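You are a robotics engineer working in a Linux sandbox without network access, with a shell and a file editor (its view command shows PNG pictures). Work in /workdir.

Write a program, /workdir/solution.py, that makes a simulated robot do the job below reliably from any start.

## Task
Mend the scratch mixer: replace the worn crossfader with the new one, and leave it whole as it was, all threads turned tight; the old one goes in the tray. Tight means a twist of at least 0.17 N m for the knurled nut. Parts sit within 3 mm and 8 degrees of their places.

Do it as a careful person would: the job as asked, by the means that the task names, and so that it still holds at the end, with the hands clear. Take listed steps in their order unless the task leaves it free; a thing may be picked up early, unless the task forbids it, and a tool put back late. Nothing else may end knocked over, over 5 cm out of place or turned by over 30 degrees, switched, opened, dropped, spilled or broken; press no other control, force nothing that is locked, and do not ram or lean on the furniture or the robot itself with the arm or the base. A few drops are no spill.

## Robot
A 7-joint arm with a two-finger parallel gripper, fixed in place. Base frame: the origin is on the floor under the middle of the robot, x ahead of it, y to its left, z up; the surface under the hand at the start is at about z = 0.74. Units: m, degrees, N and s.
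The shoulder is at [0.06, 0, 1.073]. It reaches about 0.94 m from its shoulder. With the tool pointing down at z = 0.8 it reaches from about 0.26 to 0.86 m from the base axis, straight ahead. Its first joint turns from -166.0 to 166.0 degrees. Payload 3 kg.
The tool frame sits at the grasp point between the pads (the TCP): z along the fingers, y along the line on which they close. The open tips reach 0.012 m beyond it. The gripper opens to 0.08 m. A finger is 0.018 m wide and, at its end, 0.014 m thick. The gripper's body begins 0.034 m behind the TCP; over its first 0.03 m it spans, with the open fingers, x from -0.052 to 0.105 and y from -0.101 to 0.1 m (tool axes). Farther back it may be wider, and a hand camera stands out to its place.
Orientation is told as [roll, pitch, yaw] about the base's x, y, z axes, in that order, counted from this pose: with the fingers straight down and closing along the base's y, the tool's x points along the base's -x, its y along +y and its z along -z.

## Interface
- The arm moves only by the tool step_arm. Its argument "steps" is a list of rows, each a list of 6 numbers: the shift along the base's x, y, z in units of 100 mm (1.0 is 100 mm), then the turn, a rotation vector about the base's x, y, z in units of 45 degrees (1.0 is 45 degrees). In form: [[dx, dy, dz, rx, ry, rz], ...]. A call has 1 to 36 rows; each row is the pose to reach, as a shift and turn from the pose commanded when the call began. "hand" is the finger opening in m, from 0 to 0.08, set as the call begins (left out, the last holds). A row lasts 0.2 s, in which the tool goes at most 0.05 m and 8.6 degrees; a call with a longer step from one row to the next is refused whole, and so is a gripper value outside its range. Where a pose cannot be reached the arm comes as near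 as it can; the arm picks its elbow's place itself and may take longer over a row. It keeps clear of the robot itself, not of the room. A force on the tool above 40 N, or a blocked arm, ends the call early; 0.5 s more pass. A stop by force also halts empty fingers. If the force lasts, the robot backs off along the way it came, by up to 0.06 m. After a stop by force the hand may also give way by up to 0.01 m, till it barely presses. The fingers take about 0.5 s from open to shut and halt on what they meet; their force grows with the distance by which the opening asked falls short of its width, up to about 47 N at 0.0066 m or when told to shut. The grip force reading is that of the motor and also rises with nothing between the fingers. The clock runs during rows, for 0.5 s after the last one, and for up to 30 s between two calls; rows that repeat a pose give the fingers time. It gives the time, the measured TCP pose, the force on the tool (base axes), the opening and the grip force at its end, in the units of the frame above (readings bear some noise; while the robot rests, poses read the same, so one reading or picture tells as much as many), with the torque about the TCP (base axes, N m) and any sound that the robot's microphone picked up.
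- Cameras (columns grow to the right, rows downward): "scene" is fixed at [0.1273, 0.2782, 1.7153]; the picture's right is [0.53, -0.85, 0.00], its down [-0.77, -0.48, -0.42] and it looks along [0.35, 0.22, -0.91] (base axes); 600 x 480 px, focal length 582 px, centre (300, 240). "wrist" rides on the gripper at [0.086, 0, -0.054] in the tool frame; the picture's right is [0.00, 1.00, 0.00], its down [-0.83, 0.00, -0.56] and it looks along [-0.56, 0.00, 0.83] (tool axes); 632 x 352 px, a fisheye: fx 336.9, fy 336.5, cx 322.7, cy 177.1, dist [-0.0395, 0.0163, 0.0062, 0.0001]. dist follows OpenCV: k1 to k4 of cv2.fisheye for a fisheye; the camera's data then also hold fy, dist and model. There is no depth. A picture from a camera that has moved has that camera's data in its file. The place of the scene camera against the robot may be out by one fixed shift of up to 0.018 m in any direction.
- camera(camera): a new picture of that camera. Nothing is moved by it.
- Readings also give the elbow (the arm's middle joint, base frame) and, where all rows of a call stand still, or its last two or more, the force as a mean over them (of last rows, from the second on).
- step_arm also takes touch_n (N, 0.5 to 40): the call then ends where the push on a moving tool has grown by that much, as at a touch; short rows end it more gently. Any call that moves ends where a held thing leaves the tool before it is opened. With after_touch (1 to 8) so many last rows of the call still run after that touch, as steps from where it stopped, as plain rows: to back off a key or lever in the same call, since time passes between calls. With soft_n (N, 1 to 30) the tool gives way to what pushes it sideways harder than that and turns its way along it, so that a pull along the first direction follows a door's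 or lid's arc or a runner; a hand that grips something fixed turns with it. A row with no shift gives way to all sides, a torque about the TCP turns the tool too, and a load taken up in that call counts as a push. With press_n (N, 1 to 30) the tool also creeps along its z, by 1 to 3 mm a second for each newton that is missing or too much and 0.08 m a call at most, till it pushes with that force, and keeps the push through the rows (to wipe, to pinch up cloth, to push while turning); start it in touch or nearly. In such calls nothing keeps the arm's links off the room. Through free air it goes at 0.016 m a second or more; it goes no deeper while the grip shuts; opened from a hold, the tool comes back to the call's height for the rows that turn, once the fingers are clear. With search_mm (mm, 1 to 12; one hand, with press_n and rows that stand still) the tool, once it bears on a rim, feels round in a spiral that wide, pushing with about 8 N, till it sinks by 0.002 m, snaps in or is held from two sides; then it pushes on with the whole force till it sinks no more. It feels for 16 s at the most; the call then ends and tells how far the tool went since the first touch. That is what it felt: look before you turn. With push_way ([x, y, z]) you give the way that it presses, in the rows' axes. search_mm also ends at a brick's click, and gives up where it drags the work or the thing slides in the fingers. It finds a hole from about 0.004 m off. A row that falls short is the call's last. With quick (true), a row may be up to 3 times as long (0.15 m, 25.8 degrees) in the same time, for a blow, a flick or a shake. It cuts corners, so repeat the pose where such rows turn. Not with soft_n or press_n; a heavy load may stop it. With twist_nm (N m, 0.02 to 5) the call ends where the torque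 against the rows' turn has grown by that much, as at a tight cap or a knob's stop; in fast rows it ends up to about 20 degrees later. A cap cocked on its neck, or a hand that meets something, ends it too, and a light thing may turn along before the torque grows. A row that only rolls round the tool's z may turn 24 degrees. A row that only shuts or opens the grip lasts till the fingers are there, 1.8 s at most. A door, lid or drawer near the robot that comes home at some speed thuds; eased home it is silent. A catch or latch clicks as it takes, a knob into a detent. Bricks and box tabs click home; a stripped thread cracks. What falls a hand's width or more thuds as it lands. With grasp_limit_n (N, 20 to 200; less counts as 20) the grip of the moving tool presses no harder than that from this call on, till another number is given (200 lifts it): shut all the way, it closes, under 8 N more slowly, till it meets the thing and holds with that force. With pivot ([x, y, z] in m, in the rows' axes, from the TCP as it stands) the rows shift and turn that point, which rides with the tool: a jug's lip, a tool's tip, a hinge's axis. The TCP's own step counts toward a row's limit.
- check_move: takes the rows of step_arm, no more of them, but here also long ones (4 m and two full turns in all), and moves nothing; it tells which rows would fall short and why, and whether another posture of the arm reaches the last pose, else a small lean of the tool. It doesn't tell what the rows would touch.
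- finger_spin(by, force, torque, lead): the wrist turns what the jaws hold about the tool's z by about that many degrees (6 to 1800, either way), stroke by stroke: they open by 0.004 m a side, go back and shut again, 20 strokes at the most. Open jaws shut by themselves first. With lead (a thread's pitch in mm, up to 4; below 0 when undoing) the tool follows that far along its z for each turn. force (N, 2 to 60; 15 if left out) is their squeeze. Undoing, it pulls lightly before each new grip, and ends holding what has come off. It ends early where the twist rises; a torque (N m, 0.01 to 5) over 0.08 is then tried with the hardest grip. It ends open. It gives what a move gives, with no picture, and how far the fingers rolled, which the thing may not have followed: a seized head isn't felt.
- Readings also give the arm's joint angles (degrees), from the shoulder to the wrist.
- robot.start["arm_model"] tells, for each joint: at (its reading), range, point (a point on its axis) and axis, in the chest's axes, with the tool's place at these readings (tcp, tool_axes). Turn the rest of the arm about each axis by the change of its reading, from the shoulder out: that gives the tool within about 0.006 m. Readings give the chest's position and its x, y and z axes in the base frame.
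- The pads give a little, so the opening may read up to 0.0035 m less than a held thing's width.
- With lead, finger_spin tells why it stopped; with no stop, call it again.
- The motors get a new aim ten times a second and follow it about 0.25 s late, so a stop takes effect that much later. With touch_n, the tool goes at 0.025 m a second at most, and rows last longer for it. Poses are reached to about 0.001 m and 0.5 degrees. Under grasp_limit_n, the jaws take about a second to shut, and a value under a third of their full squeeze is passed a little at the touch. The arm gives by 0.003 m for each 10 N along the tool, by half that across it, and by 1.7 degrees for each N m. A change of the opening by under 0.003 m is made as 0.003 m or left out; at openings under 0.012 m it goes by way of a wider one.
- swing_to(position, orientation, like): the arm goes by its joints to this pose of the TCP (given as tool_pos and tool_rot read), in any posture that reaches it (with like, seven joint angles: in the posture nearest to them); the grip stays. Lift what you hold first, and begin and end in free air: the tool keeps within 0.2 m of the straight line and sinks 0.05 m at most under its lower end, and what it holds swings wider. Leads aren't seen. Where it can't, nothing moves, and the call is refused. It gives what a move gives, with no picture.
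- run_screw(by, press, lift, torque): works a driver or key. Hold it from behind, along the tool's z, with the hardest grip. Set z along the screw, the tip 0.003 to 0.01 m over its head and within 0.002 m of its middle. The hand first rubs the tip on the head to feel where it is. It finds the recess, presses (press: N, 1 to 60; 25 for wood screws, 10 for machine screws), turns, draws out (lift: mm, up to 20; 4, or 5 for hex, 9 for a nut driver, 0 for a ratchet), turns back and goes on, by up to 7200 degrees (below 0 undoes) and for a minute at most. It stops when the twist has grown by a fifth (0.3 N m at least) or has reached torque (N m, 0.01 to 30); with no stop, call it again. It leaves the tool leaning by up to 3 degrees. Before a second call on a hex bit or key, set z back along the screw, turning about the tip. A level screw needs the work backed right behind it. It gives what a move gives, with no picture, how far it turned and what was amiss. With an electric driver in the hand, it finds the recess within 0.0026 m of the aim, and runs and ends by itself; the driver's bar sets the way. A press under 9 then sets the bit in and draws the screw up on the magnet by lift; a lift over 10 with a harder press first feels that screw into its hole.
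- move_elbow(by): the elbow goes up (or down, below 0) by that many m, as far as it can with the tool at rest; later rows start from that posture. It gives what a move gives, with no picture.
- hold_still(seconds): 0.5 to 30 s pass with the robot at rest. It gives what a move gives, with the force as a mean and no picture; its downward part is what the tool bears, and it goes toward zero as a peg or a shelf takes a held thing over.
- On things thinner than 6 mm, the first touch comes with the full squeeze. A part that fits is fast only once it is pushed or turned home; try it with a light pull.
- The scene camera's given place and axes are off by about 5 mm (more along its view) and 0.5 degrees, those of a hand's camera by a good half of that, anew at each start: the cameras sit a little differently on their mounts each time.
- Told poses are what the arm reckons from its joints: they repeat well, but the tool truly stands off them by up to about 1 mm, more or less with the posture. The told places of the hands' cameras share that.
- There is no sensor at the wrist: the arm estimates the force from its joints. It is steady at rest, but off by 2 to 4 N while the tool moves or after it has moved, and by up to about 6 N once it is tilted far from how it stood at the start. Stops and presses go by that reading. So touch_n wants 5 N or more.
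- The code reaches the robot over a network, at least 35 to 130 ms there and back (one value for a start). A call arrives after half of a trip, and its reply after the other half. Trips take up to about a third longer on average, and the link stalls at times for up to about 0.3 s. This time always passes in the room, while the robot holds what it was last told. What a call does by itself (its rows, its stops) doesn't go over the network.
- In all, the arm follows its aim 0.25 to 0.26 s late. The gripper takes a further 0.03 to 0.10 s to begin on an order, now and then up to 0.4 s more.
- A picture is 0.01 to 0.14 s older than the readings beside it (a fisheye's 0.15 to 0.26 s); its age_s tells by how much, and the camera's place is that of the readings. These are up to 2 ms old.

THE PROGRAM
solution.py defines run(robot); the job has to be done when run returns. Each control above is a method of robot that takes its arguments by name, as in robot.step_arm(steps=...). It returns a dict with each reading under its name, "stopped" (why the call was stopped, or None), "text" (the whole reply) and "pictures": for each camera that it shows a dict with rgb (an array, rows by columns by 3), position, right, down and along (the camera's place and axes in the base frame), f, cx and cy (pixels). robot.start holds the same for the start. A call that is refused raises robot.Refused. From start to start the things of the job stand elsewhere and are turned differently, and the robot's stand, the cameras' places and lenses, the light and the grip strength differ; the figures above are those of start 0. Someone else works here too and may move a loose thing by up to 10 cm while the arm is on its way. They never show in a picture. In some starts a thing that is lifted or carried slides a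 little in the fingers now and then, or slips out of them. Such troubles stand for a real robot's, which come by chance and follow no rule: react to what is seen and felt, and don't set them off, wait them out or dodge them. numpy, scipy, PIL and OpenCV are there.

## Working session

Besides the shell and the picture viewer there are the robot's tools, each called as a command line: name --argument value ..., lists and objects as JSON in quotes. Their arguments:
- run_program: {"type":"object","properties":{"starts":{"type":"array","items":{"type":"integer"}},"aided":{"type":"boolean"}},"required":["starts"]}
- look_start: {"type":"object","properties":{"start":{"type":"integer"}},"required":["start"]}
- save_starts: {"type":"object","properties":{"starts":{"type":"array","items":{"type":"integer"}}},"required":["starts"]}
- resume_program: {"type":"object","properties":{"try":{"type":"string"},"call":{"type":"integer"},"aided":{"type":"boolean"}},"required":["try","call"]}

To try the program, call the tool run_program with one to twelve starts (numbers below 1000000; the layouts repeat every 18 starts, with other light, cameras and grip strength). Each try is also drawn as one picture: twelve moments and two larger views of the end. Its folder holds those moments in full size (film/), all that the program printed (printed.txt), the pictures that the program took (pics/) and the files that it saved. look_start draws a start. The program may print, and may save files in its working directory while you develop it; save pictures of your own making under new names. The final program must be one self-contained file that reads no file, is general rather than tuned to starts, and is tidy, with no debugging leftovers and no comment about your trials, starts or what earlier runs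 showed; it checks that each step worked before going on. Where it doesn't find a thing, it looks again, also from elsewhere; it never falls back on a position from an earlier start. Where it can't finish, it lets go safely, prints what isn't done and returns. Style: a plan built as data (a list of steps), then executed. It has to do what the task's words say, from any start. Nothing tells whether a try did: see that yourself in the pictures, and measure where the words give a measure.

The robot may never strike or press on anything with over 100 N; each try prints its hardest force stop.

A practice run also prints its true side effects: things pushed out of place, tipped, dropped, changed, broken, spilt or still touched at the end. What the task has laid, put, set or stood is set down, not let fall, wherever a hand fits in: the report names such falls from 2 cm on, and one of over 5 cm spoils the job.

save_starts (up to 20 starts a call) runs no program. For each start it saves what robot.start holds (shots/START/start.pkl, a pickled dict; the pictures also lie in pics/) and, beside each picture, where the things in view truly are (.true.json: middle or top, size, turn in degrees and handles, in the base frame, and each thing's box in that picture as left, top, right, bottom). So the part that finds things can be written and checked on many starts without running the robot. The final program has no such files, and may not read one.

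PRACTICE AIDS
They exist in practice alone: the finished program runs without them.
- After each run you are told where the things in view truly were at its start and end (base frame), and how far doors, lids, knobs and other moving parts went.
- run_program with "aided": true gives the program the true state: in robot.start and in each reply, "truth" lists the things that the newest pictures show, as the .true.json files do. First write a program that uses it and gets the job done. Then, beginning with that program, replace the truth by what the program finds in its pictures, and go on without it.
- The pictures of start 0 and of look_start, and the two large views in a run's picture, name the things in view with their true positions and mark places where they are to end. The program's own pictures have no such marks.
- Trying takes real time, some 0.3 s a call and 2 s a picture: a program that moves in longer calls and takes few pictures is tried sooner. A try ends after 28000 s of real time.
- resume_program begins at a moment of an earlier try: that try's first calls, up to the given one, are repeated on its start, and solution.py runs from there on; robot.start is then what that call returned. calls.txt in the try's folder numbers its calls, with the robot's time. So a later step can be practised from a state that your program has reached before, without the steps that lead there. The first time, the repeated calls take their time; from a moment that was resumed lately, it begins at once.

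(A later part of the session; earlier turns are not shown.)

run_program --starts '[1012,1013,1014,1015,1016,1017,1018,1019,1020,1021,1022,1023]'

```text
start 1012: the program ran to its end; ended at 735 s after 393 calls; force stops 0; side effects: none; picture: runs/060_start1012/film.png
truly, at the start (base frame, m): scratch mixer middle [0.534, 0.285, 0.781], turned -87.0 degrees; fader cover middle [0.458, 0.281, 0.804], turned -87.0 degrees; fader cap middle [0.458, 0.281, 0.824], turned -87.0 degrees; new crossfader middle [0.489, 0.091, 0.751], turned 64.0 degrees; knurled nut middle [0.455, 0.332, 0.82], turned -87.0 degrees; knurled nut middle [0.461, 0.23, 0.82], turned -87.0 degrees; worn crossfader middle [0.458, 0.281, 0.805], turned -87.0 degrees; scrap tray top [0.641, 0.503, 0.744], turned -62.0 degrees; scratch mixer channel one fader middle [0.561, 0.327, 0.801], slid to 0.036 (shut 0.0, open 0.045); scratch mixer channel one gain knob middle [0.612, 0.354, 0.803], turned to 0.0 degrees (shut -140.0, open 140.0); scratch mixer channel two fader middle [0.565, 0.247, 0.801], slid to 0.036 (shut 0.0, open 0.045); scratch mixer channel two gain knob middle [0.619, 0.226, 0.803], turned to 0.0 degrees (shut -140.0, open 140.0); tray middle [0.641, 0.503, 0.752], turned -62.0 degrees; spare part holder middle [0.585, 0.11, 0.747], turned -90.0 degrees
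truly, at the end (base frame, m): scratch mixer middle [0.53, 0.283, 0.781], turned -87.0 degrees; fader cover middle [0.455, 0.279, 0.804], turned -87.0 degrees; fader cap middle [0.455, 0.279, 0.824], turned -87.0 degrees; new crossfader middle [0.454, 0.279, 0.805], turned -87.0 degrees; knurled nut middle [0.451, 0.33, 0.82], turned -140.0 degrees; knurled nut middle [0.457, 0.228, 0.82], turned -101.0 degrees; worn crossfader middle [0.647, 0.492, 0.764], turned -105.0 degrees; scrap tray top [0.641, 0.503, 0.744], turned -62.0 degrees; scratch mixer channel two fader middle [0.562, 0.245, 0.801], slid to 0.036 (shut 0.0, open 0.045); scratch mixer channel one fader middle [0.557, 0.325, 0.801], slid to 0.036 (shut 0.0, open 0.045); scratch mixer channel two gain knob middle [0.616, 0.224, 0.803], turned to -0.0 degrees (shut -140.0, open 140.0); scratch mixer channel one gain knob middle [0.608, 0.352, 0.803], turned to -0.0 degrees (shut -140.0, open 140.0); spare part holder middle [0.585, 0.11, 0.747], turned -90.0 degrees
truly, parts that move: scratch mixer channel one fader slides from 0 (shut) to 45 (open) mm: 36 at the start, 36 to 36 on the way, 36 at the end; scratch mixer channel one gain knob turns from -140 (shut) to 140 (open) degrees: 0 at the start, 0 to 0 on the way, -0 at the end; scratch mixer channel two fader slides from 0 (shut) to 45 (open) mm: 36 at the start, 36 to 36 on the way, 36 at the end; scratch mixer channel two gain knob turns from -140 (shut) to 140 (open) degrees: 0 at the start, 0 to 0 on the way, -0 at the end
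put the worn fader in the tray: the worn fader slipped out of the fingers
Done: the new fader is in, the mixer is whole and the worn fader is in the tray.

start 1013: the program ran to its end; ended at 747 s after 404 calls; force stops 0; side effects: none; picture: runs/060_start1013/film.png
truly, at the start (base frame, m): scratch mixer middle [0.583, 0.288, 0.781], turned -89.0 degrees; fader cover middle [0.507, 0.286, 0.804], turned -89.0 degrees; fader cap middle [0.507, 0.286, 0.824], turned -89.0 degrees; new crossfader middle [0.486, 0.094, 0.751], turned 109.0 degrees; knurled nut middle [0.506, 0.337, 0.82], turned -89.0 degrees; knurled nut middle [0.508, 0.235, 0.82], turned -89.0 degrees; worn crossfader middle [0.507, 0.286, 0.805], turned -89.0 degrees; scrap tray top [0.59, 0.522, 0.744], turned -90.0 degrees; scratch mixer channel two fader middle [0.613, 0.249, 0.801], slid to 0.036 (shut 0.0, open 0.045); spare part holder middle [0.585, 0.11, 0.747], turned -90.0 degrees; scratch mixer channel one fader middle [0.611, 0.329, 0.801], slid to 0.036 (shut 0.0, open 0.045); scratch mixer channel two gain knob middle [0.666, 0.226, 0.803], turned to 0.0 degrees (shut -140.0, open 140.0); scratch mixer channel one gain knob middle [0.663, 0.354, 0.803], turned to 0.0 degrees (shut -140.0, open 140.0); speaker driver middle [0.535, -0.11, 0.748], turned -90.0 degrees; grille cap middle [0.63, -0.11, 0.75], turned -90.0 degrees
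truly, at the end (base frame, m): scratch mixer middle [0.581, 0.288, 0.781], turned -89.0 degrees; fader cover middle [0.505, 0.287, 0.804], turned -89.0 degrees; fader cap middle [0.505, 0.287, 0.823], turned -89.0 degrees; new crossfader middle [0.505, 0.287, 0.805], turned -89.0 degrees; knurled nut middle [0.504, 0.337, 0.82], turned -147.0 degrees; knurled nut middle [0.506, 0.235, 0.82], turned -108.0 degrees; worn crossfader middle [0.594, 0.517, 0.764], turned -135.0 degrees; scrap tray top [0.591, 0.523, 0.744], turned -90.0 degrees; scratch mixer channel two fader middle [0.611, 0.248, 0.801], slid to 0.036 (shut 0.0, open 0.045); scratch mixer channel one fader middle [0.609, 0.328, 0.801], slid to 0.036 (shut 0.0, open 0.045); spare part holder middle [0.585, 0.11, 0.747], turned -90.0 degrees; scratch mixer channel two gain knob middle [0.664, 0.225, 0.803], turned to -0.0 degrees (shut -140.0, open 140.0)
truly, parts that move: scratch mixer channel two fader slides from 0 (shut) to 45 (open) mm: 36 at the start, 36 to 36 on the way, 36 at the end; scratch mixer channel one fader slides from 0 (shut) to 45 (open) mm: 36 at the start, 36 to 36 on the way, 36 at the end; scratch mixer channel two gain knob turns from -140 (shut) to 140 (open) degrees: 0 at the start, 0 to 0 on the way, -0 at the end; scratch mixer channel one gain knob turns from -140 (shut) to 140 (open) degrees: 0 at the start, 0 to 0 on the way, -0 at the end
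Done: the new fader is in, the mixer is whole and the worn fader is in the tray.

start 1014: the program ran to its end; ended at 736 s after 382 calls; force stops 0; side effects: none; picture: runs/060_start1014/film.png
truly, at the start (base frame, m): scratch mixer middle [0.514, 0.431, 0.781], turned -87.0 degrees; fader cover middle [0.438, 0.427, 0.804], turned -87.0 degrees; fader cap middle [0.438, 0.427, 0.824], turned -87.0 degrees; new crossfader middle [0.623, 0.198, 0.751], turned 41.0 degrees; knurled nut middle [0.435, 0.478, 0.82], turned -87.0 degrees; knurled nut middle [0.44, 0.376, 0.82], turned -87.0 degrees; worn crossfader middle [0.438, 0.427, 0.805], turned -87.0 degrees; scrap tray top [0.535, 0.631, 0.744], turned -82.0 degrees; scratch mixer channel two fader middle [0.545, 0.393, 0.801], slid to 0.036 (shut 0.0, open 0.045); scratch mixer channel two gain knob middle [0.599, 0.371, 0.803], turned to 0.0 degrees (shut -140.0, open 140.0); spare part holder middle [0.535, 0.26, 0.747], turned -90.0 degrees; scratch mixer channel one fader middle [0.541, 0.473, 0.801], slid to 0.036 (shut 0.0, open 0.045); scratch mixer channel one gain knob middle [0.592, 0.499, 0.803], turned to 0.0 degrees (shut -140.0, open 140.0); speaker driver middle [0.485, 0.04, 0.748], turned -90.0 degrees; grille cap middle [0.58, 0.04, 0.75], turned -90.0 degrees; ear pad middle [0.675, 0.035, 0.749], turned -90.0 degrees
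truly, at the end (base frame, m): scratch mixer middle [0.51, 0.429, 0.781], turned -87.0 degrees; fader cover middle [0.433, 0.425, 0.804], turned -86.0 degrees; fader cap middle [0.434, 0.425, 0.823], turned -87.0 degrees; new crossfader middle [0.434, 0.425, 0.805], turned -87.0 degrees; knurled nut middle [0.431, 0.476, 0.82], turned -164.0 degrees; knurled nut middle [0.437, 0.374, 0.82], turned -112.0 degrees; worn crossfader middle [0.536, 0.62, 0.764], turned -120.0 degrees; scrap tray top [0.535, 0.631, 0.744], turned -82.0 degrees; scratch mixer channel two fader middle [0.541, 0.391, 0.801], slid to 0.036 (shut 0.0, open 0.045); spare part holder middle [0.535, 0.261, 0.747], turned -90.0 degrees; scratch mixer channel one fader middle [0.537, 0.471, 0.801], slid to 0.036 (shut 0.0, open 0.045); scratch mixer channel two gain knob middle [0.595, 0.37, 0.803], turned to -0.0 degrees (shut -140.0, open 140.0)
truly, parts that move: scratch mixer channel two fader slides from 0 (shut) to 45 (open) mm: 36 at the start, 36 to 36 on the way, 36 at the end; scratch mixer channel two gain knob turns from -140 (shut) to 140 (open) degrees: 0 at the start, 0 to 0 on the way, -0 at the end; scratch mixer channel one fader slides from 0 (shut) to 45 (open) mm: 36 at the start, 36 to 36 on the way, 36 at the end; scratch mixer channel one gain knob turns from -140 (shut) to 140 (open) degrees: 0 at the start, 0 to 0 on the way, -0 at the end
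Done: the new fader is in, the mixer is whole and the worn fader is in the tray.

start 1015: the program ran to its end; ended at 708 s after 374 calls; force stops 0; side effects: none; picture: runs/060_start1015/film.png
truly, at the start (base frame, m): scratch mixer middle [0.657, 0.383, 0.781], turned -85.0 degrees; fader cover middle [0.581, 0.376, 0.804], turned -85.0 degrees; fader cap middle [0.581, 0.376, 0.824], turned -85.0 degrees; new crossfader middle [0.674, 0.088, 0.751], turned -74.0 degrees; knurled nut middle [0.576, 0.427, 0.82], turned -85.0 degrees; knurled nut middle [0.586, 0.325, 0.82], turned -85.0 degrees; worn crossfader middle [0.581, 0.376, 0.805], turned -85.0 degrees; scrap tray top [0.628, 0.59, 0.744], turned -83.0 degrees
truly, at the end (base frame, m): scratch mixer middle [0.655, 0.383, 0.781], turned -85.0 degrees; fader cover middle [0.579, 0.377, 0.804], turned -85.0 degrees; fader cap middle [0.579, 0.377, 0.823], turned -84.0 degrees; new crossfader middle [0.579, 0.377, 0.805], turned -85.0 degrees; knurled nut middle [0.574, 0.428, 0.82], turned -140.0 degrees; knurled nut middle [0.583, 0.326, 0.82], turned -104.0 degrees; worn crossfader middle [0.625, 0.585, 0.759], turned -45.0 degrees; scrap tray top [0.629, 0.59, 0.744], turned -83.0 degrees; spare part holder middle [0.585, 0.21, 0.747], turned -90.0 degrees
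truly, parts that move: scratch mixer channel two fader slides from 0 (shut) to 45 (open) mm: 36 at the start, 36 to 36 on the way, 36 at the end; scratch mixer channel one fader slides from 0 (shut) to 45 (open) mm: 36 at the start, 36 to 36 on the way, 36 at the end; scratch mixer channel two gain knob turns from -140 (shut) to 140 (open) degrees: 0 at the start, 0 to 0 on the way, 0 at the end; scratch mixer channel one gain knob turns from -140 (shut) to 140 (open) degrees: 0 at the start, 0 to 0 on the way, 0 at the end
Done: the new fader is in, the mixer is whole and the worn fader is in the tray.

start 1016: the program ran to its end; ended at 732 s after 376 calls; force stops 0; side effects: none; picture: runs/060_start1016/film.png
truly, at the start (base frame, m): scratch mixer middle [0.672, 0.458, 0.781], turned -95.0 degrees; fader cover middle [0.596, 0.464, 0.804], turned -95.0 degrees; fader cap middle [0.596, 0.464, 0.824], turned -95.0 degrees; new crossfader middle [0.578, 0.275, 0.751], turned 170.0 degrees; knurled nut middle [0.6, 0.515, 0.82], turned -95.0 degrees; knurled nut middle [0.592, 0.413, 0.82], turned -95.0 degrees; worn crossfader middle [0.596, 0.464, 0.805], turned -95.0 degrees; scrap tray top [0.555, 0.661, 0.744], turned -90.0 degrees; spare part holder middle [0.685, 0.26, 0.747], turned -90.0 degrees; speaker driver middle [0.635, 0.04, 0.748], turned -90.0 degrees; scratch mixer channel two fader middle [0.698, 0.416, 0.801], slid to 0.036 (shut 0.0, open 0.045); felt ring middle [0.635, -0.04, 0.749], turned -90.0 degrees; scratch mixer channel two gain knob middle [0.749, 0.388, 0.803], turned to 0.0 degrees (shut -140.0, open 140.0); grille cap middle [0.73, 0.04, 0.75], turned -90.0 degrees; scratch mixer channel one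 fader middle [0.704, 0.496, 0.801], slid to 0.036 (shut 0.0, open 0.045)
truly, at the end (base frame, m): scratch mixer middle [0.672, 0.458, 0.781], turned -94.0 degrees; fader cover middle [0.596, 0.463, 0.804], turned -94.0 degrees; fader cap middle [0.596, 0.463, 0.824], turned -94.0 degrees; new crossfader middle [0.596, 0.463, 0.805], turned -94.0 degrees; knurled nut middle [0.6, 0.514, 0.82], turned -170.0 degrees; knurled nut middle [0.592, 0.412, 0.82], turned -165.0 degrees; worn crossfader middle [0.558, 0.644, 0.764], turned -135.0 degrees; scrap tray top [0.555, 0.661, 0.744], turned -90.0 degrees
truly, parts that move: scratch mixer channel two fader slides from 0 (shut) to 45 (open) mm: 36 at the start, 36 to 36 on the way, 36 at the end; scratch mixer channel two gain knob turns from -140 (shut) to 140 (open) degrees: 0 at the start, 0 to 0 on the way, 0 at the end; scratch mixer channel one fader slides from 0 (shut) to 45 (open) mm: 36 at the start, 36 to 36 on the way, 36 at the end; scratch mixer channel one gain knob turns from -140 (shut) to 140 (open) degrees: 0 at the start, 0 to 0 on the way, 0 at the end
Done: the new fader is in, the mixer is whole and the worn fader is in the tray.

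start 1017: the program ran to its end; ended at 722 s after 377 calls; force stops 0; side effects: none; picture: runs/060_start1017/film.png
truly, at the start (base frame, m): scratch mixer middle [0.623, 0.301, 0.781], turned -110.0 degrees; fader cover middle [0.551, 0.327, 0.804], turned -110.0 degrees; fader cap middle [0.551, 0.327, 0.824], turned -110.0 degrees; new crossfader middle [0.737, 0.008, 0.751], turned -70.0 degrees; knurled nut middle [0.569, 0.375, 0.82], turned -110.0 degrees; knurled nut middle [0.534, 0.279, 0.82], turned -110.0 degrees; worn crossfader middle [0.551, 0.327, 0.805], turned -110.0 degrees; scrap tray top [0.663, 0.53, 0.744], turned -97.0 degrees; scratch mixer channel two fader middle [0.637, 0.253, 0.801], slid to 0.036 (shut 0.0, open 0.045); scratch mixer channel two gain knob middle [0.678, 0.213, 0.803], turned to 0.0 degrees (shut -140.0, open 140.0); scratch mixer channel one fader middle [0.664, 0.329, 0.801], slid to 0.036 (shut 0.0, open 0.045); spare part holder middle [0.635, 0.11, 0.747], turned -90.0 degrees; scratch mixer channel one gain knob middle [0.722, 0.333, 0.803], turned to 0.0 degrees (shut -140.0, open 140.0); speaker driver middle [0.585, -0.11, 0.748], turned -90.0 degrees
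truly, at the end (base frame, m): scratch mixer middle [0.619, 0.3, 0.781], turned -110.0 degrees; fader cover middle [0.549, 0.326, 0.804], turned -110.0 degrees; fader cap middle [0.548, 0.326, 0.823], turned -110.0 degrees; new crossfader middle [0.548, 0.326, 0.805], turned -110.0 degrees; knurled nut middle [0.566, 0.374, 0.82], turned 172.0 degrees; knurled nut middle [0.531, 0.278, 0.82], turned -167.0 degrees; worn crossfader middle [0.66, 0.51, 0.764], turned -135.0 degrees; scrap tray top [0.663, 0.53, 0.744], turned -97.0 degrees; scratch mixer channel two fader middle [0.633, 0.252, 0.801], slid to 0.036 (shut 0.0, open 0.045); scratch mixer channel two gain knob middle [0.674, 0.212, 0.803], turned to 0.0 degrees (shut -140.0, open 140.0)
truly, parts that move: scratch mixer channel two fader slides from 0 (shut) to 45 (open) mm: 36 at the start, 36 to 36 on the way, 36 at the end; scratch mixer channel two gain knob turns from -140 (shut) to 140 (open) degrees: 0 at the start, 0 to 0 on the way, 0 at the end; scratch mixer channel one fader slides from 0 (shut) to 45 (open) mm: 36 at the start, 36 to 36 on the way, 36 at the end; scratch mixer channel one gain knob turns from -140 (shut) to 140 (open) degrees: 0 at the start, 0 to 0 on the way, 0 at the end
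Done: the new fader is in, the mixer is whole and the worn fader is in the tray.

start 1018: the program ran to its end; ended at 710 s after 374 calls; force stops 0; side effects: none; picture: runs/060_start1018/film.png
truly, at the start (base frame, m): scratch mixer middle [0.73, -0.12, 0.781], turned -134.0 degrees; fader cover middle [0.674, -0.068, 0.804], turned -134.0 degrees; fader cap middle [0.674, -0.068, 0.824], turned -134.0 degrees; new crossfader middle [0.636, -0.324, 0.751], turned 162.0 degrees; knurled nut middle [0.71, -0.031, 0.82], turned -134.0 degrees; knurled nut middle [0.639, -0.105, 0.82], turned -134.0 degrees; worn crossfader middle [0.674, -0.068, 0.805], turned -134.0 degrees; scrap tray top [0.82, 0.049, 0.744], turned -128.0 degrees
truly, at the end (base frame, m): scratch mixer middle [0.727, -0.118, 0.781], turned -134.0 degrees; fader cover middle [0.673, -0.066, 0.804], turned -134.0 degrees; fader cap middle [0.672, -0.065, 0.823], turned -134.0 degrees; new crossfader middle [0.673, -0.065, 0.805], turned -134.0 degrees; knurled nut middle [0.708, -0.029, 0.82], turned 152.0 degrees; knurled nut middle [0.637, -0.102, 0.82], turned -178.0 degrees; worn crossfader middle [0.819, 0.05, 0.764], turned -90.0 degrees; scrap tray top [0.82, 0.049, 0.744], turned -128.0 degrees; spare part holder middle [0.562, -0.194, 0.747], turned -135.0 degrees; speaker driver middle [0.371, -0.315, 0.748], turned -135.0 degrees
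truly, parts that move: scratch mixer channel two fader slides from 0 (shut) to 45 (open) mm: 36 at the start, 36 to 36 on the way, 36 at the end; scratch mixer channel one fader slides from 0 (shut) to 45 (open) mm: 36 at the start, 36 to 36 on the way, 36 at the end; scratch mixer channel two gain knob turns from -140 (shut) to 140 (open) degrees: 0 at the start, 0 to 0 on the way, -0 at the end; scratch mixer channel one gain knob turns from -140 (shut) to 140 (open) degrees: 0 at the start, 0 to 0 on the way, -0 at the end
Done: the new fader is in, the mixer is whole and the worn fader is in the tray.

start 1019: the program ran to its end; ended at 707 s after 377 calls; force stops 0; side effects: none; picture: runs/060_start1019/film.png
truly, at the start (base frame, m): scratch mixer middle [0.594, 0.395, 0.781], turned -97.0 degrees; fader cover middle [0.519, 0.405, 0.804], turned -97.0 degrees; fader cap middle [0.519, 0.405, 0.824], turned -97.0 degrees; new crossfader middle [0.724, 0.216, 0.751], turned 178.0 degrees; knurled nut middle [0.526, 0.456, 0.82], turned -97.0 degrees; knurled nut middle [0.512, 0.355, 0.82], turned -97.0 degrees; worn crossfader middle [0.519, 0.405, 0.805], turned -97.0 degrees; scrap tray top [0.618, 0.605, 0.744], turned -99.0 degrees; speaker driver middle [0.585, -0.01, 0.748], turned -90.0 degrees; felt ring middle [0.585, -0.09, 0.749], turned -90.0 degrees; grille cap middle [0.68, -0.01, 0.75], turned -90.0 degrees; spare part holder middle [0.635, 0.21, 0.747], turned -90.0 degrees
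truly, at the end (base frame, m): scratch mixer middle [0.592, 0.394, 0.781], turned -97.0 degrees; fader cover middle [0.517, 0.403, 0.804], turned -97.0 degrees; fader cap middle [0.517, 0.403, 0.823], turned -97.0 degrees; new crossfader middle [0.517, 0.403, 0.805], turned -97.0 degrees; knurled nut middle [0.523, 0.453, 0.82], turned -176.0 degrees; knurled nut middle [0.511, 0.352, 0.82], turned -158.0 degrees; worn crossfader middle [0.631, 0.58, 0.755], turned 32.0 degrees; scrap tray top [0.619, 0.606, 0.744], turned -99.0 degrees; scratch mixer channel two fader middle [0.617, 0.35, 0.801], slid to 0.036 (shut 0.0, open 0.045)
truly, parts that move: scratch mixer channel one fader slides from 0 (shut) to 45 (open) mm: 36 at the start, 36 to 36 on the way, 36 at the end; scratch mixer channel two fader slides from 0 (shut) to 45 (open) mm: 36 at the start, 36 to 36 on the way, 36 at the end; scratch mixer channel one gain knob turns from -140 (shut) to 140 (open) degrees: 0 at the start, 0 to 0 on the way, 0 at the end; scratch mixer channel two gain knob turns from -140 (shut) to 140 (open) degrees: 0 at the start, 0 to 0 on the way, 0 at the end
Done: the new fader is in, the mixer is whole and the worn fader is in the tray.

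start 1020: the program ran to its end; ended at 718 s after 390 calls; force stops 0; side effects: none; picture: runs/060_start1020/film.png
truly, at the start (base frame, m): scratch mixer middle [0.474, 0.456, 0.781], turned -76.0 degrees; fader cover middle [0.4, 0.438, 0.804], turned -76.0 degrees; fader cap middle [0.4, 0.438, 0.824], turned -76.0 degrees; new crossfader middle [0.393, 0.242, 0.751], turned -145.0 degrees; knurled nut middle [0.388, 0.488, 0.82], turned -76.0 degrees; knurled nut middle [0.412, 0.388, 0.82], turned -76.0 degrees; worn crossfader middle [0.4, 0.438, 0.805], turned -76.0 degrees; scrap tray top [0.502, 0.661, 0.744], turned -88.0 degrees; scratch mixer channel two fader middle [0.512, 0.424, 0.801], slid to 0.036 (shut 0.0, open 0.045); scratch mixer channel one fader middle [0.493, 0.501, 0.801], slid to 0.036 (shut 0.0, open 0.045); spare part holder middle [0.485, 0.26, 0.747], turned -90.0 degrees; scratch mixer channel two gain knob middle [0.568, 0.413, 0.803], turned to 0.0 degrees (shut -140.0, open 140.0); scratch mixer channel one gain knob middle [0.538, 0.537, 0.803], turned to 0.0 degrees (shut -140.0, open 140.0)
truly, at the end (base frame, m): scratch mixer middle [0.474, 0.455, 0.781], turned -76.0 degrees; fader cover middle [0.401, 0.437, 0.804], turned -76.0 degrees; fader cap middle [0.4, 0.437, 0.824], turned -76.0 degrees; new crossfader middle [0.4, 0.437, 0.805], turned -76.0 degrees; knurled nut middle [0.388, 0.486, 0.82], turned -139.0 degrees; knurled nut middle [0.413, 0.387, 0.82], turned -11.0 degrees; worn crossfader middle [0.505, 0.663, 0.764], turned -120.0 degrees; scrap tray top [0.502, 0.661, 0.744], turned -88.0 degrees; scratch mixer channel two fader middle [0.512, 0.423, 0.801], slid to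 0.036 (shut 0.0, open 0.045); spare part holder middle [0.485, 0.26, 0.747], turned -90.0 degrees; scratch mixer channel one fader middle [0.493, 0.501, 0.801], slid to 0.036 (shut 0.0, open 0.045); scratch mixer channel two gain knob middle [0.569, 0.413, 0.803], turned to -0.0 degrees (shut -140.0, open 140.0); speaker driver middle [0.435, 0.04, 0.748], turned -90.0 degrees
truly, parts that move: scratch mixer channel two fader slides from 0 (shut) to 45 (open) mm: 36 at the start, 36 to 36 on the way, 36 at the end; scratch mixer channel one fader slides from 0 (shut) to 45 (open) mm: 36 at the start, 36 to 36 on the way, 36 at the end; scratch mixer channel two gain knob turns from -140 (shut) to 140 (open) degrees: 0 at the start, 0 to 0 on the way, -0 at the end; scratch mixer channel one gain knob turns from -140 (shut) to 140 (open) degrees: 0 at the start, 0 to 0 on the way, -0 at the end
undo the right nut: the right nut slipped out of the fingers
Done: the new fader is in, the mixer is whole and the worn fader is in the tray.

start 1021: the program ran to its end; ended at 711 s after 377 calls; force stops 0; side effects: none; picture: runs/060_start1021/film.png
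truly, at the start (base frame, m): scratch mixer middle [0.676, 0.358, 0.781], turned -84.0 degrees; fader cover middle [0.6, 0.35, 0.804], turned -84.0 degrees; fader cap middle [0.6, 0.35, 0.824], turned -84.0 degrees; new crossfader middle [0.68, 0.113, 0.751], turned 26.0 degrees; knurled nut middle [0.595, 0.401, 0.82], turned -84.0 degrees; knurled nut middle [0.605, 0.3, 0.82], turned -84.0 degrees; worn crossfader middle [0.6, 0.35, 0.805], turned -84.0 degrees; scrap tray top [0.64, 0.564, 0.744], turned -86.0 degrees; scratch mixer channel two fader middle [0.709, 0.321, 0.801], slid to 0.036 (shut 0.0, open 0.045); scratch mixer channel one fader middle [0.701, 0.401, 0.801], slid to 0.036 (shut 0.0, open 0.045); scratch mixer channel two gain knob middle [0.764, 0.303, 0.803], turned to 0.0 degrees (shut -140.0, open 140.0); scratch mixer channel one gain knob middle [0.751, 0.43, 0.803], turned to 0.0 degrees (shut -140.0, open 140.0); spare part holder middle [0.756, 0.146, 0.747], turned -122.0 degrees; speaker driver middle [0.585, -0.06, 0.748], turned -90.0 degrees; tray middle [0.64, 0.564, 0.752], turned -86.0 degrees; grille cap middle [0.68, -0.06, 0.75], turned -90.0 degrees
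truly, at the end (base frame, m): scratch mixer middle [0.674, 0.357, 0.781], turned -84.0 degrees; fader cover middle [0.599, 0.349, 0.804], turned -84.0 degrees; fader cap middle [0.598, 0.349, 0.824], turned -84.0 degrees; new crossfader middle [0.598, 0.349, 0.805], turned -84.0 degrees; knurled nut middle [0.593, 0.4, 0.82], turned -135.0 degrees; knurled nut middle [0.603, 0.298, 0.82], turned -92.0 degrees; worn crossfader middle [0.643, 0.555, 0.764], turned -134.0 degrees; scrap tray top [0.64, 0.564, 0.744], turned -86.0 degrees
truly, parts that move: scratch mixer channel two fader slides from 0 (shut) to 45 (open) mm: 36 at the start, 36 to 36 on the way, 36 at the end; scratch mixer channel one fader slides from 0 (shut) to 45 (open) mm: 36 at the start, 36 to 36 on the way, 36 at the end; scratch mixer channel two gain knob turns from -140 (shut) to 140 (open) degrees: 0 at the start, 0 to 0 on the way, -0 at the end; scratch mixer channel one gain knob turns from -140 (shut) to 140 (open) degrees: 0 at the start, 0 to 0 on the way, -0 at the end
Done: the new fader is in, the mixer is whole and the worn fader is in the tray.

start 1022: the program ran to its end; ended at 778 s after 402 calls; force stops 0; side effects: none; picture: runs/060_start1022/film.png
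truly, at the start (base frame, m): scratch mixer middle [0.631, 0.406, 0.781], turned -82.0 degrees; fader cover middle [0.556, 0.396, 0.804], turned -82.0 degrees; fader cap middle [0.556, 0.396, 0.824], turned -82.0 degrees; new crossfader middle [0.635, 0.124, 0.751], turned 91.0 degrees; knurled nut middle [0.549, 0.446, 0.82], turned -82.0 degrees; knurled nut middle [0.563, 0.345, 0.82], turned -82.0 degrees; worn crossfader middle [0.556, 0.396, 0.805], turned -82.0 degrees; scrap tray top [0.548, 0.631, 0.744], turned -94.0 degrees; spare part holder middle [0.585, 0.21, 0.747], turned -90.0 degrees; speaker driver middle [0.535, -0.01, 0.748], turned -90.0 degrees
truly, at the end (base frame, m): scratch mixer middle [0.631, 0.407, 0.781], turned -83.0 degrees; fader cover middle [0.556, 0.399, 0.804], turned -83.0 degrees; fader cap middle [0.555, 0.398, 0.823], turned -83.0 degrees; new crossfader middle [0.555, 0.398, 0.805], turned -83.0 degrees; knurled nut middle [0.549, 0.449, 0.82], turned -152.0 degrees; knurled nut middle [0.561, 0.347, 0.82], turned -88.0 degrees; worn crossfader middle [0.548, 0.613, 0.764], turned -135.0 degrees; scrap tray top [0.548, 0.632, 0.744], turned -94.0 degrees; spare part holder middle [0.585, 0.21, 0.747], turned -90.0 degrees
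truly, parts that move: scratch mixer channel two fader slides from 0 (shut) to 45 (open) mm: 36 at the start, 36 to 36 on the way, 36 at the end; scratch mixer channel one fader slides from 0 (shut) to 45 (open) mm: 36 at the start, 36 to 36 on the way, 36 at the end; scratch mixer channel two gain knob turns from -140 (shut) to 140 (open) degrees: 0 at the start, 0 to 0 on the way, -0 at the end; scratch mixer channel one gain knob turns from -140 (shut) to 140 (open) degrees: 0 at the start, 0 to 0 on the way, -0 at the end
Done: the new fader is in, the mixer is whole and the worn fader is in the tray.

start 1023: the program ran to its end; ended at 698 s after 378 calls; force stops 0; side effects: none; picture: runs/060_start1023/film.png
truly, at the start (base frame, m): scratch mixer middle [0.613, 0.358, 0.781], turned -102.0 degrees; fader cover middle [0.538, 0.374, 0.804], turned -102.0 degrees; fader cap middle [0.538, 0.374, 0.824], turned -102.0 degrees; new crossfader middle [0.619, 0.056, 0.751], turned -115.0 degrees; knurled nut middle [0.549, 0.424, 0.82], turned -102.0 degrees; knurled nut middle [0.527, 0.325, 0.82], turned -102.0 degrees; worn crossfader middle [0.538, 0.374, 0.805], turned -102.0 degrees; scrap tray top [0.671, 0.56, 0.744], turned -93.0 degrees; scratch mixer channel one fader middle [0.65, 0.391, 0.801], slid to 0.036 (shut 0.0, open 0.045); scratch mixer channel two fader middle [0.633, 0.313, 0.801], slid to 0.036 (shut 0.0, open 0.045)
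truly, at the end (base frame, m): scratch mixer middle [0.609, 0.358, 0.781], turned -102.0 degrees; fader cover middle [0.535, 0.374, 0.804], turned -102.0 degrees; fader cap middle [0.535, 0.374, 0.824], turned -103.0 degrees; new crossfader middle [0.535, 0.374, 0.805], turned -102.0 degrees; knurled nut middle [0.546, 0.424, 0.82], turned -178.0 degrees; knurled nut middle [0.524, 0.324, 0.82], turned -136.0 degrees; worn crossfader middle [0.659, 0.569, 0.755], turned 49.0 degrees; scrap tray top [0.671, 0.56, 0.744], turned -93.0 degrees; scratch mixer channel two fader middle [0.629, 0.312, 0.801], slid to 0.036 (shut 0.0, open 0.045)
truly, parts that move: scratch mixer channel one fader slides from 0 (shut) to 45 (open) mm: 36 at the start, 36 to 36 on the way, 36 at the end; scratch mixer channel two fader slides from 0 (shut) to 45 (open) mm: 36 at the start, 36 to 36 on the way, 36 at the end; scratch mixer channel two gain knob turns from -140 (shut) to 140 (open) degrees: 0 at the start, 0 to 0 on the way, 0 at the end; scratch mixer channel one gain knob turns from -140 (shut) to 140 (open) degrees: 0 at the start, 0 to 0 on the way, 0 at the end
plug in the new fader: the new fader does not go onto its seat
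Done: the new fader is in, the mixer is whole and the worn fader is in the tray.
```

View /workdir/runs/060_start1012/film.png

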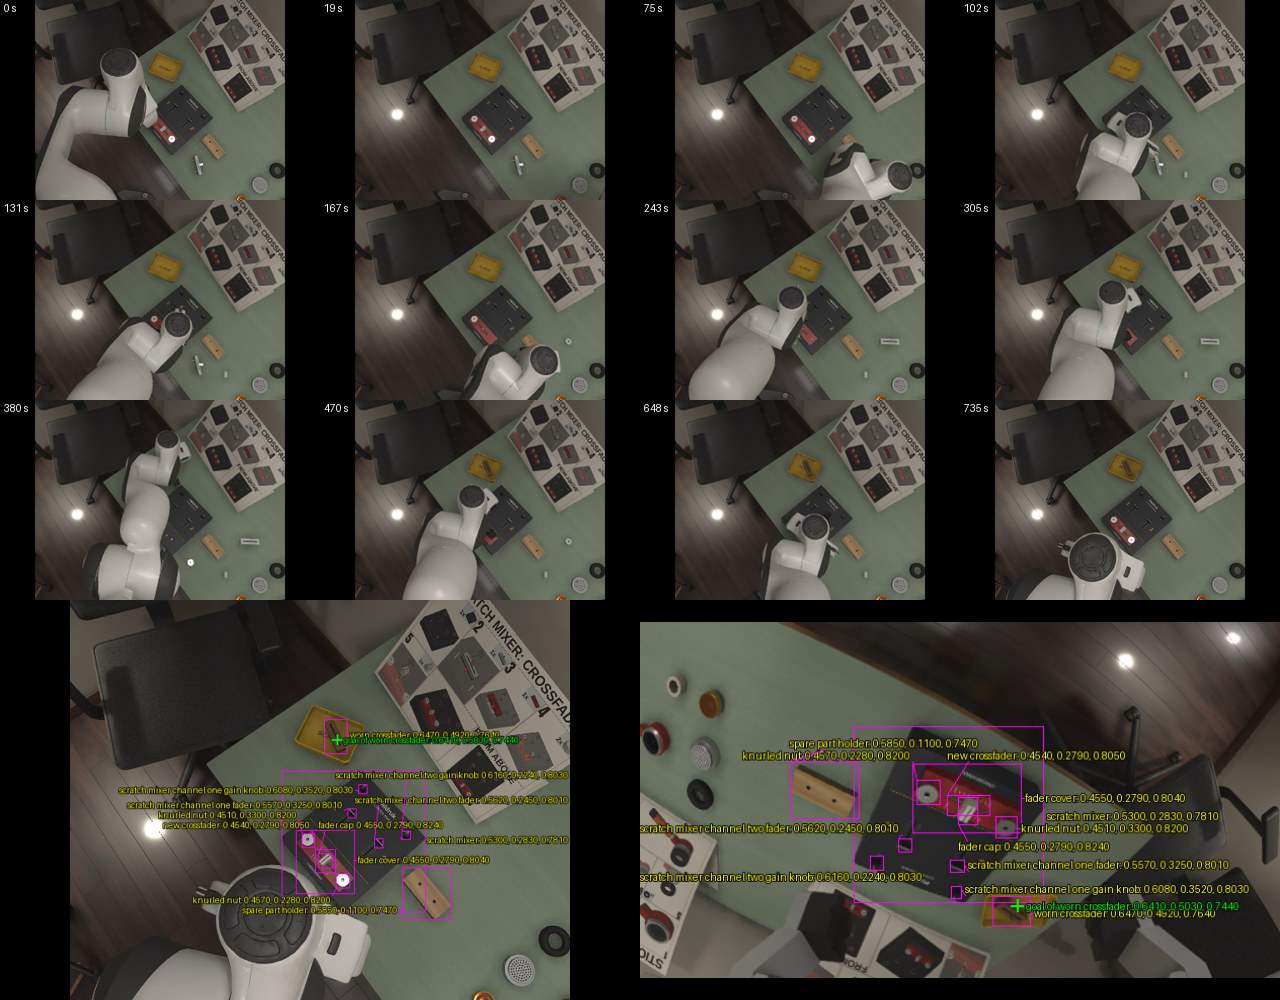

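```bash
cd /workdir; cp -r src old/src_060; cat src/e_arm.py; cat dev/res.py dev/inject.py
```

```text
# ------------------------------------------------------------------ moving

DOWN = turn(y=180)
MIDDLE_YAW = 45  # the middle of the last joint's range, counted from the outward direction
TWISTED, FLIPPED = 70, 110  # how far upper arm and forearm may wind before they are set anew
CRUISE_Z, SWING_Z = TABLE_Z + 0.125, TABLE_Z + 0.3
TOUCH = 7


class Setback(Exception):
    """Something did not work out; the step may work when it is begun afresh."""


def tool_at(place, yaw, lean=0.0):
    """A tool pose. A lean above 0 turns the camera upward, one below 0 toward the table."""
    return shift(*place) @ turn(z=yaw) @ DOWN @ turn(y=lean)


def wind_of(tool):
    """How far the last joint is from the middle of its range."""
    return wrap(bearing(tool[..., :3, 1]) - 90 - bearing(place_of(tool)) - MIDDLE_YAW)


def yaw_of(tool):
    """The tool's yaw as the last joint reaches it, not wrapped."""
    return bearing(place_of(tool)) + MIDDLE_YAW + wind_of(tool)


def path(start, goal, step, swing):
    """Poses from start to goal, about step and swing apart, bending round the robot's base."""
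    first, change = yaw_of(start), yaw_of(goal) - yaw_of(start)
    tilted = turn(z=-first) @ start
    tilt = turn_between(tilted, turn(z=-first - change) @ goal)
    way = place_of(goal) - place_of(start)
    count = max(np.linalg.norm(way) / step, (abs(change) + np.linalg.norm(tilt)) / swing)
    nearest, poses = min(0.38, radius_of(place_of(start)), radius_of(place_of(goal))), []
    for part in np.linspace(0, 1, int(count) + 2)[1:]:
        pose = turn(z=first + part * change) @ turn(*(part * tilt)) @ tilted
        pose[:3, 3] = place_of(start) + part * way
        pose[:2, 3] *= max(1.0, nearest / radius_of(place_of(pose)))
        poses.append(pose)
    return poses


def rows_for(start, poses):
    rows, before = [], np.zeros(3)
    for pose in poses:
        rotation = turn_between(start, pose)
        if np.linalg.norm(rotation - before) > 180:
            rotation -= 360 * unit(rotation)
        rows.append(np.r_[10 * (place_of(pose) - place_of(start)), rotation / 45].tolist())
        before = rotation
    return rows


class Arm:
    """The robot's controls in terms of tool poses.

    The aim is the pose last commanded; shunned are poses that have proved useless.
    """

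    def __init__(self, robot):
        self.robot = robot
        self.shoulder = np.add(robot.start["chest position"], robot.start["arm_model"]["point"][1])
        self.load, self.shunned = None, []
        self.note(robot.start)

    def note(self, reply, aim=None):
        """Take in the readings, and notice if the load has gone."""
        roll, pitch, yaw = reply["tool_rot"]
        self.pose = shift(*reply["tool_pos"]) @ turn(z=yaw) @ turn(y=pitch) @ turn(x=roll) @ DOWN
        self.gap, self.text = reply["finger_gap"], reply["text"]
        self.reading = reply
        arrived = not reply["stopped"] and "out of reach" not in self.text
        self.aim = aim if arrived and aim is not None else self.pose
        if self.load and self.gap < self.load.grip.width - 0.004:
            raise Setback(f"the {self.unload().name} slipped out of the fingers")
        return arrived

    def unload(self):
        part, self.load = self.load, None
        part.pose = self.pose @ part.hold
        return part

    def follow(self, poses, **options):
        """Go through the poses; tells whether nothing cut the move short."""
        for first in range(0, len(poses), 36):
            batch = poses[first:first + 36]
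            reply = self.robot.step_arm(steps=rows_for(self.aim, batch), **options)
            if not self.note(reply, batch[-1]):
                return False
        return True

    def route(self, goal, step, swing):
        """The way to a pose over everything low, with a halt at each corner."""
        stops = [self.aim, at_least(self.aim, CRUISE_Z), at_least(goal, CRUISE_Z), goal]
        if apart(place_of(self.aim), place_of(goal)) < 0.015 \
                and np.linalg.norm(turn_between(self.aim, goal)) < 15:
            stops = [self.aim, goal]
        poses = []
        for start, end in zip(stops, stops[1:]):
            if not np.allclose(start, end):
                poses += path(start, end, step, swing) + [end]
        return poses or [goal]

    def strain(self, tools):
        """For each tool pose, a cost for being near the joints' ends or like a shunned pose."""
        places, wrists = place_of(tools), carried(tools, WRIST[None])[:, 0]
        outward = (tools[:, :2, 2] * unit(places[:, :2])).sum(1)
        bend = 80 * (radius_of(wrists) - 0.31) - np.degrees(np.arcsin(outward))
        wind = abs(wind_of(tools))
        excesses = [40 * (np.linalg.norm(wrists - self.shoulder, axis=1) - 0.77),
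                    12 * (0.45 - radius_of(wrists)), -bend / 12, (wind - 135) / 30]
        shunned = sum((apart(places, place_of(pose)) < 0.03)
                      & ((tools[:, :3, :3] * pose[:3, :3]).sum((1, 2)) > 2.8)
                      for pose in self.shunned)
        return np.maximum(excesses, 0).sum(0) + 0.5 * outward ** 2 + wind / 2000 + 2 * shunned

    def can_reach(self, goal):
        rows = rows_for(self.aim, self.route(goal, 0.15, 40))
        return "fall short" not in self.robot.check_move(steps=rows)["text"]

    def elbow_is_out(self):
        sideways = heading(bearing(apply(self.pose, WRIST) - self.shoulder) + 90)
        return abs((self.reading["elbow"] - self.shoulder) @ sideways) > 0.12

    def twisted(self):
        """The upper arm and the forearm can wind themselves round, till a joint is at its end."""
        first, _, third, _, fifth, *_ = self.reading["joint angles"]
        return (max(abs(first - bearing(place_of(self.pose))), abs(third)) > TWISTED
                or abs(fifth) > FLIPPED)

    def untwist(self):
        """Swing the arm into its plain posture, well above the table."""
        ahead = bearing(place_of(self.pose))
        if not self.rise(max(SWING_Z - self.aim[2, 3], 0.005)):
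            from_shoulder = nudged(shift(*self.shoulder), [0, 0, 0, *25 * heading(ahead - 90)])
            self.follow(path(self.aim, from_shoulder @ shift(*-self.shoulder) @ self.aim, 0.03, 8))
        self.follow(path(self.aim, tool_at(0.6 * heading(ahead) + SWING_Z * UP, ahead + MIDDLE_YAW),
                         0.03, 8))
        if self.pose[2, 3] > SWING_Z - 0.05:
            with contextlib.suppress(self.robot.Refused):
                self.note(self.robot.swing_to(
                    position=self.reading["tool_pos"], orientation=self.reading["tool_rot"],
                    like=[ahead, 10, 0, 115, 0, 55, -MIDDLE_YAW]))

    def head_for(self, goal, **options):
        step, swing = (0.03, 12) if self.load else (0.055, 18)
        arrived = self.follow(self.route(goal, step, swing), quick=True, **options)
        if self.reading["stopped"]:
            self.shunned.append(goal)
            raise Setback("the arm was stopped on its way")
        return arrived

    def travel(self, goal, **options):
        """Go to a pose in free air, and end there with the elbow up."""
        arrived = self.head_for(goal, **options)
        if self.elbow_is_out():
            self.note(self.robot.move_elbow(by=0.3))
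            arrived = self.head_for(goal)
        if self.twisted() and (not arrived or angle_between(goal[:3, 2], -UP) < 10):
            self.untwist()
            arrived = self.head_for(goal)
        if not arrived:
            self.shunned.append(goal)
            raise Setback("the arm did not get where it was sent")
        error = np.r_[place_of(self.pose) - place_of(goal), turn_between(goal, self.pose)]
        self.aim = nudged(goal, error / 2)

    def feel(self, goal, touch=TOUCH):
        """Go straight and slowly to a pose; tells whether something was met on the way."""
        start = self.aim
        if self.follow(path(start, goal, 0.003, 5), touch_n=touch):
            return False
        if "out of reach" in self.text:
            self.shunned.append(goal)
        elif "on the row's line" in self.text:
            way = unit(place_of(goal) - place_of(start))
            self.aim = shift(*way * (way @ (place_of(self.pose) - place_of(start)))) @ start
        return True

    def rise(self, by):
        goal = raised(self.aim, by)
        return self.follow(path(self.aim, goal, 0.015, 5) + [goal])

    def press(self, force, **options):
        rows = rows_for(self.aim, [self.aim] * 5)
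        self.note(self.robot.step_arm(steps=rows, press_n=force, push_way=[0, 0, -1], **options))

    def fingers(self, opening, force=200):
        self.follow([self.aim], hand=opening, grasp_limit_n=force)

    def roll(self, wind, opening, rise=0.0):
        """Set the fingers, then roll the tool to a wind."""
        goal = raised(spun(self.aim, wind - wind_of(self.aim)), rise)
        poses = [self.aim] + path(self.aim, goal, 0.01, 23.5)
        self.follow(poses, hand=opening, grasp_limit_n=200, quick=True)

    def takes_twist(self, torque):
        """Turn what is between the fingers slowly clockwise; tells whether it resists so much."""
        self.fingers(0)
        return not self.follow(path(self.aim, spun(self.aim, -45), 0.01, 3), twist_nm=torque)

    def picture(self, camera):
        return self.robot.camera(camera=camera)["pictures"][camera]

# ---- dev: go on from a saved view
CASES = {68.0: ('053_start90', 16, 'pull off the cap', 1), 269.6: ('053_start92', 39, 'stand the new fader up', 1), 194.2: ('053_start94', 26, 'undo the right nut', 1), 625.0: ('053_start95', 50, 'plug in the new fader', 1), 370.6: ('053_start93', 43, 'lift off the cover', 1)}
def run(robot):
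    RUN, VIEW, STEP, COUNT = CASES[min(CASES, key=lambda t: abs(t - robot.start['time_s']))]
    robot.start.setdefault("arm_model", {"point": [[0.06, 0, 0]] * 2})
    shop = Workshop(Spy(robot))
    s = pickle.load(open(f'/workdir/runs/{RUN}/v{VIEW:03d}.pkl', 'rb'))['state']
    shop.trim, shop.mixer = s['trim'], s['mixer']
    for k, p in s['parts'].items(): vars(shop.parts[k]).update(p); shop.parts[k].grip = shop.parts[k].top_grip
    shop.bench = Bench.__new__(Bench); vars(shop.bench).update(pickle.load(open(f'/workdir/runs/{RUN}/bench.pkl', 'rb')))
    for n in 'holder', 'tray': shop.bench.forget(shop.parts[n].placed())
    pickle.dump(vars(shop.bench), open('bench.pkl', 'wb'))
    i = [p[0] for p in PLAN].index(STEP)
    withdraw(shop.arm)
    for step in PLAN[i:i + COUNT]:
        try: print(step[0], attempt(shop, *step))
        except Exception: print(traceback.format_exc()[-700:])

# ---- dev fault injection: open the fingers now and then while carrying
import os
SEED, RATE, MOST = 11, 0.1, 4
_follow = Arm.follow
def follow(arm, poses, **options):
    if 'rng' not in DEV: DEV.update(rng=np.random.default_rng(SEED + int(abs(arm.pose[:3, 3] @ [1e4, 1e6, 1e5]))), drops=0)
    rng = DEV['rng']
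    if arm.load and len(poses) > 2 and 'hand' not in options and DEV['drops'] < MOST and rng.random() < RATE:
        k = int(rng.integers(1, len(poses) - 1)); DEV['drops'] += 1
        if not _follow(arm, poses[:k], **options): return False
        part = arm.load; log('>>>>> DROP', part.name, _f(arm.pose @ part.hold))
        o = {a: b for a, b in options.items() if a == 'quick'}
        _follow(arm, [poses[k]], hand=min(0.08, part.grip.width + 0.02), grasp_limit_n=200, **o)
        arm.note(dict(tool_rot=LAST['tool_rot'], tool_pos=LAST['tool_pos'], finger_gap=0.0, text='', stopped='x'))
    return _follow(arm, poses, **options)
Arm.follow = follow
LAST = {}
_wrap(Arm, 'note', None, lambda a, reply, *r: LAST.update(reply))
_unload = Arm.unload
def unload(arm):
    if arm.gap == 0.0: arm.gap = 0.079
    return _unload(arm)
Arm.unload = unload
```

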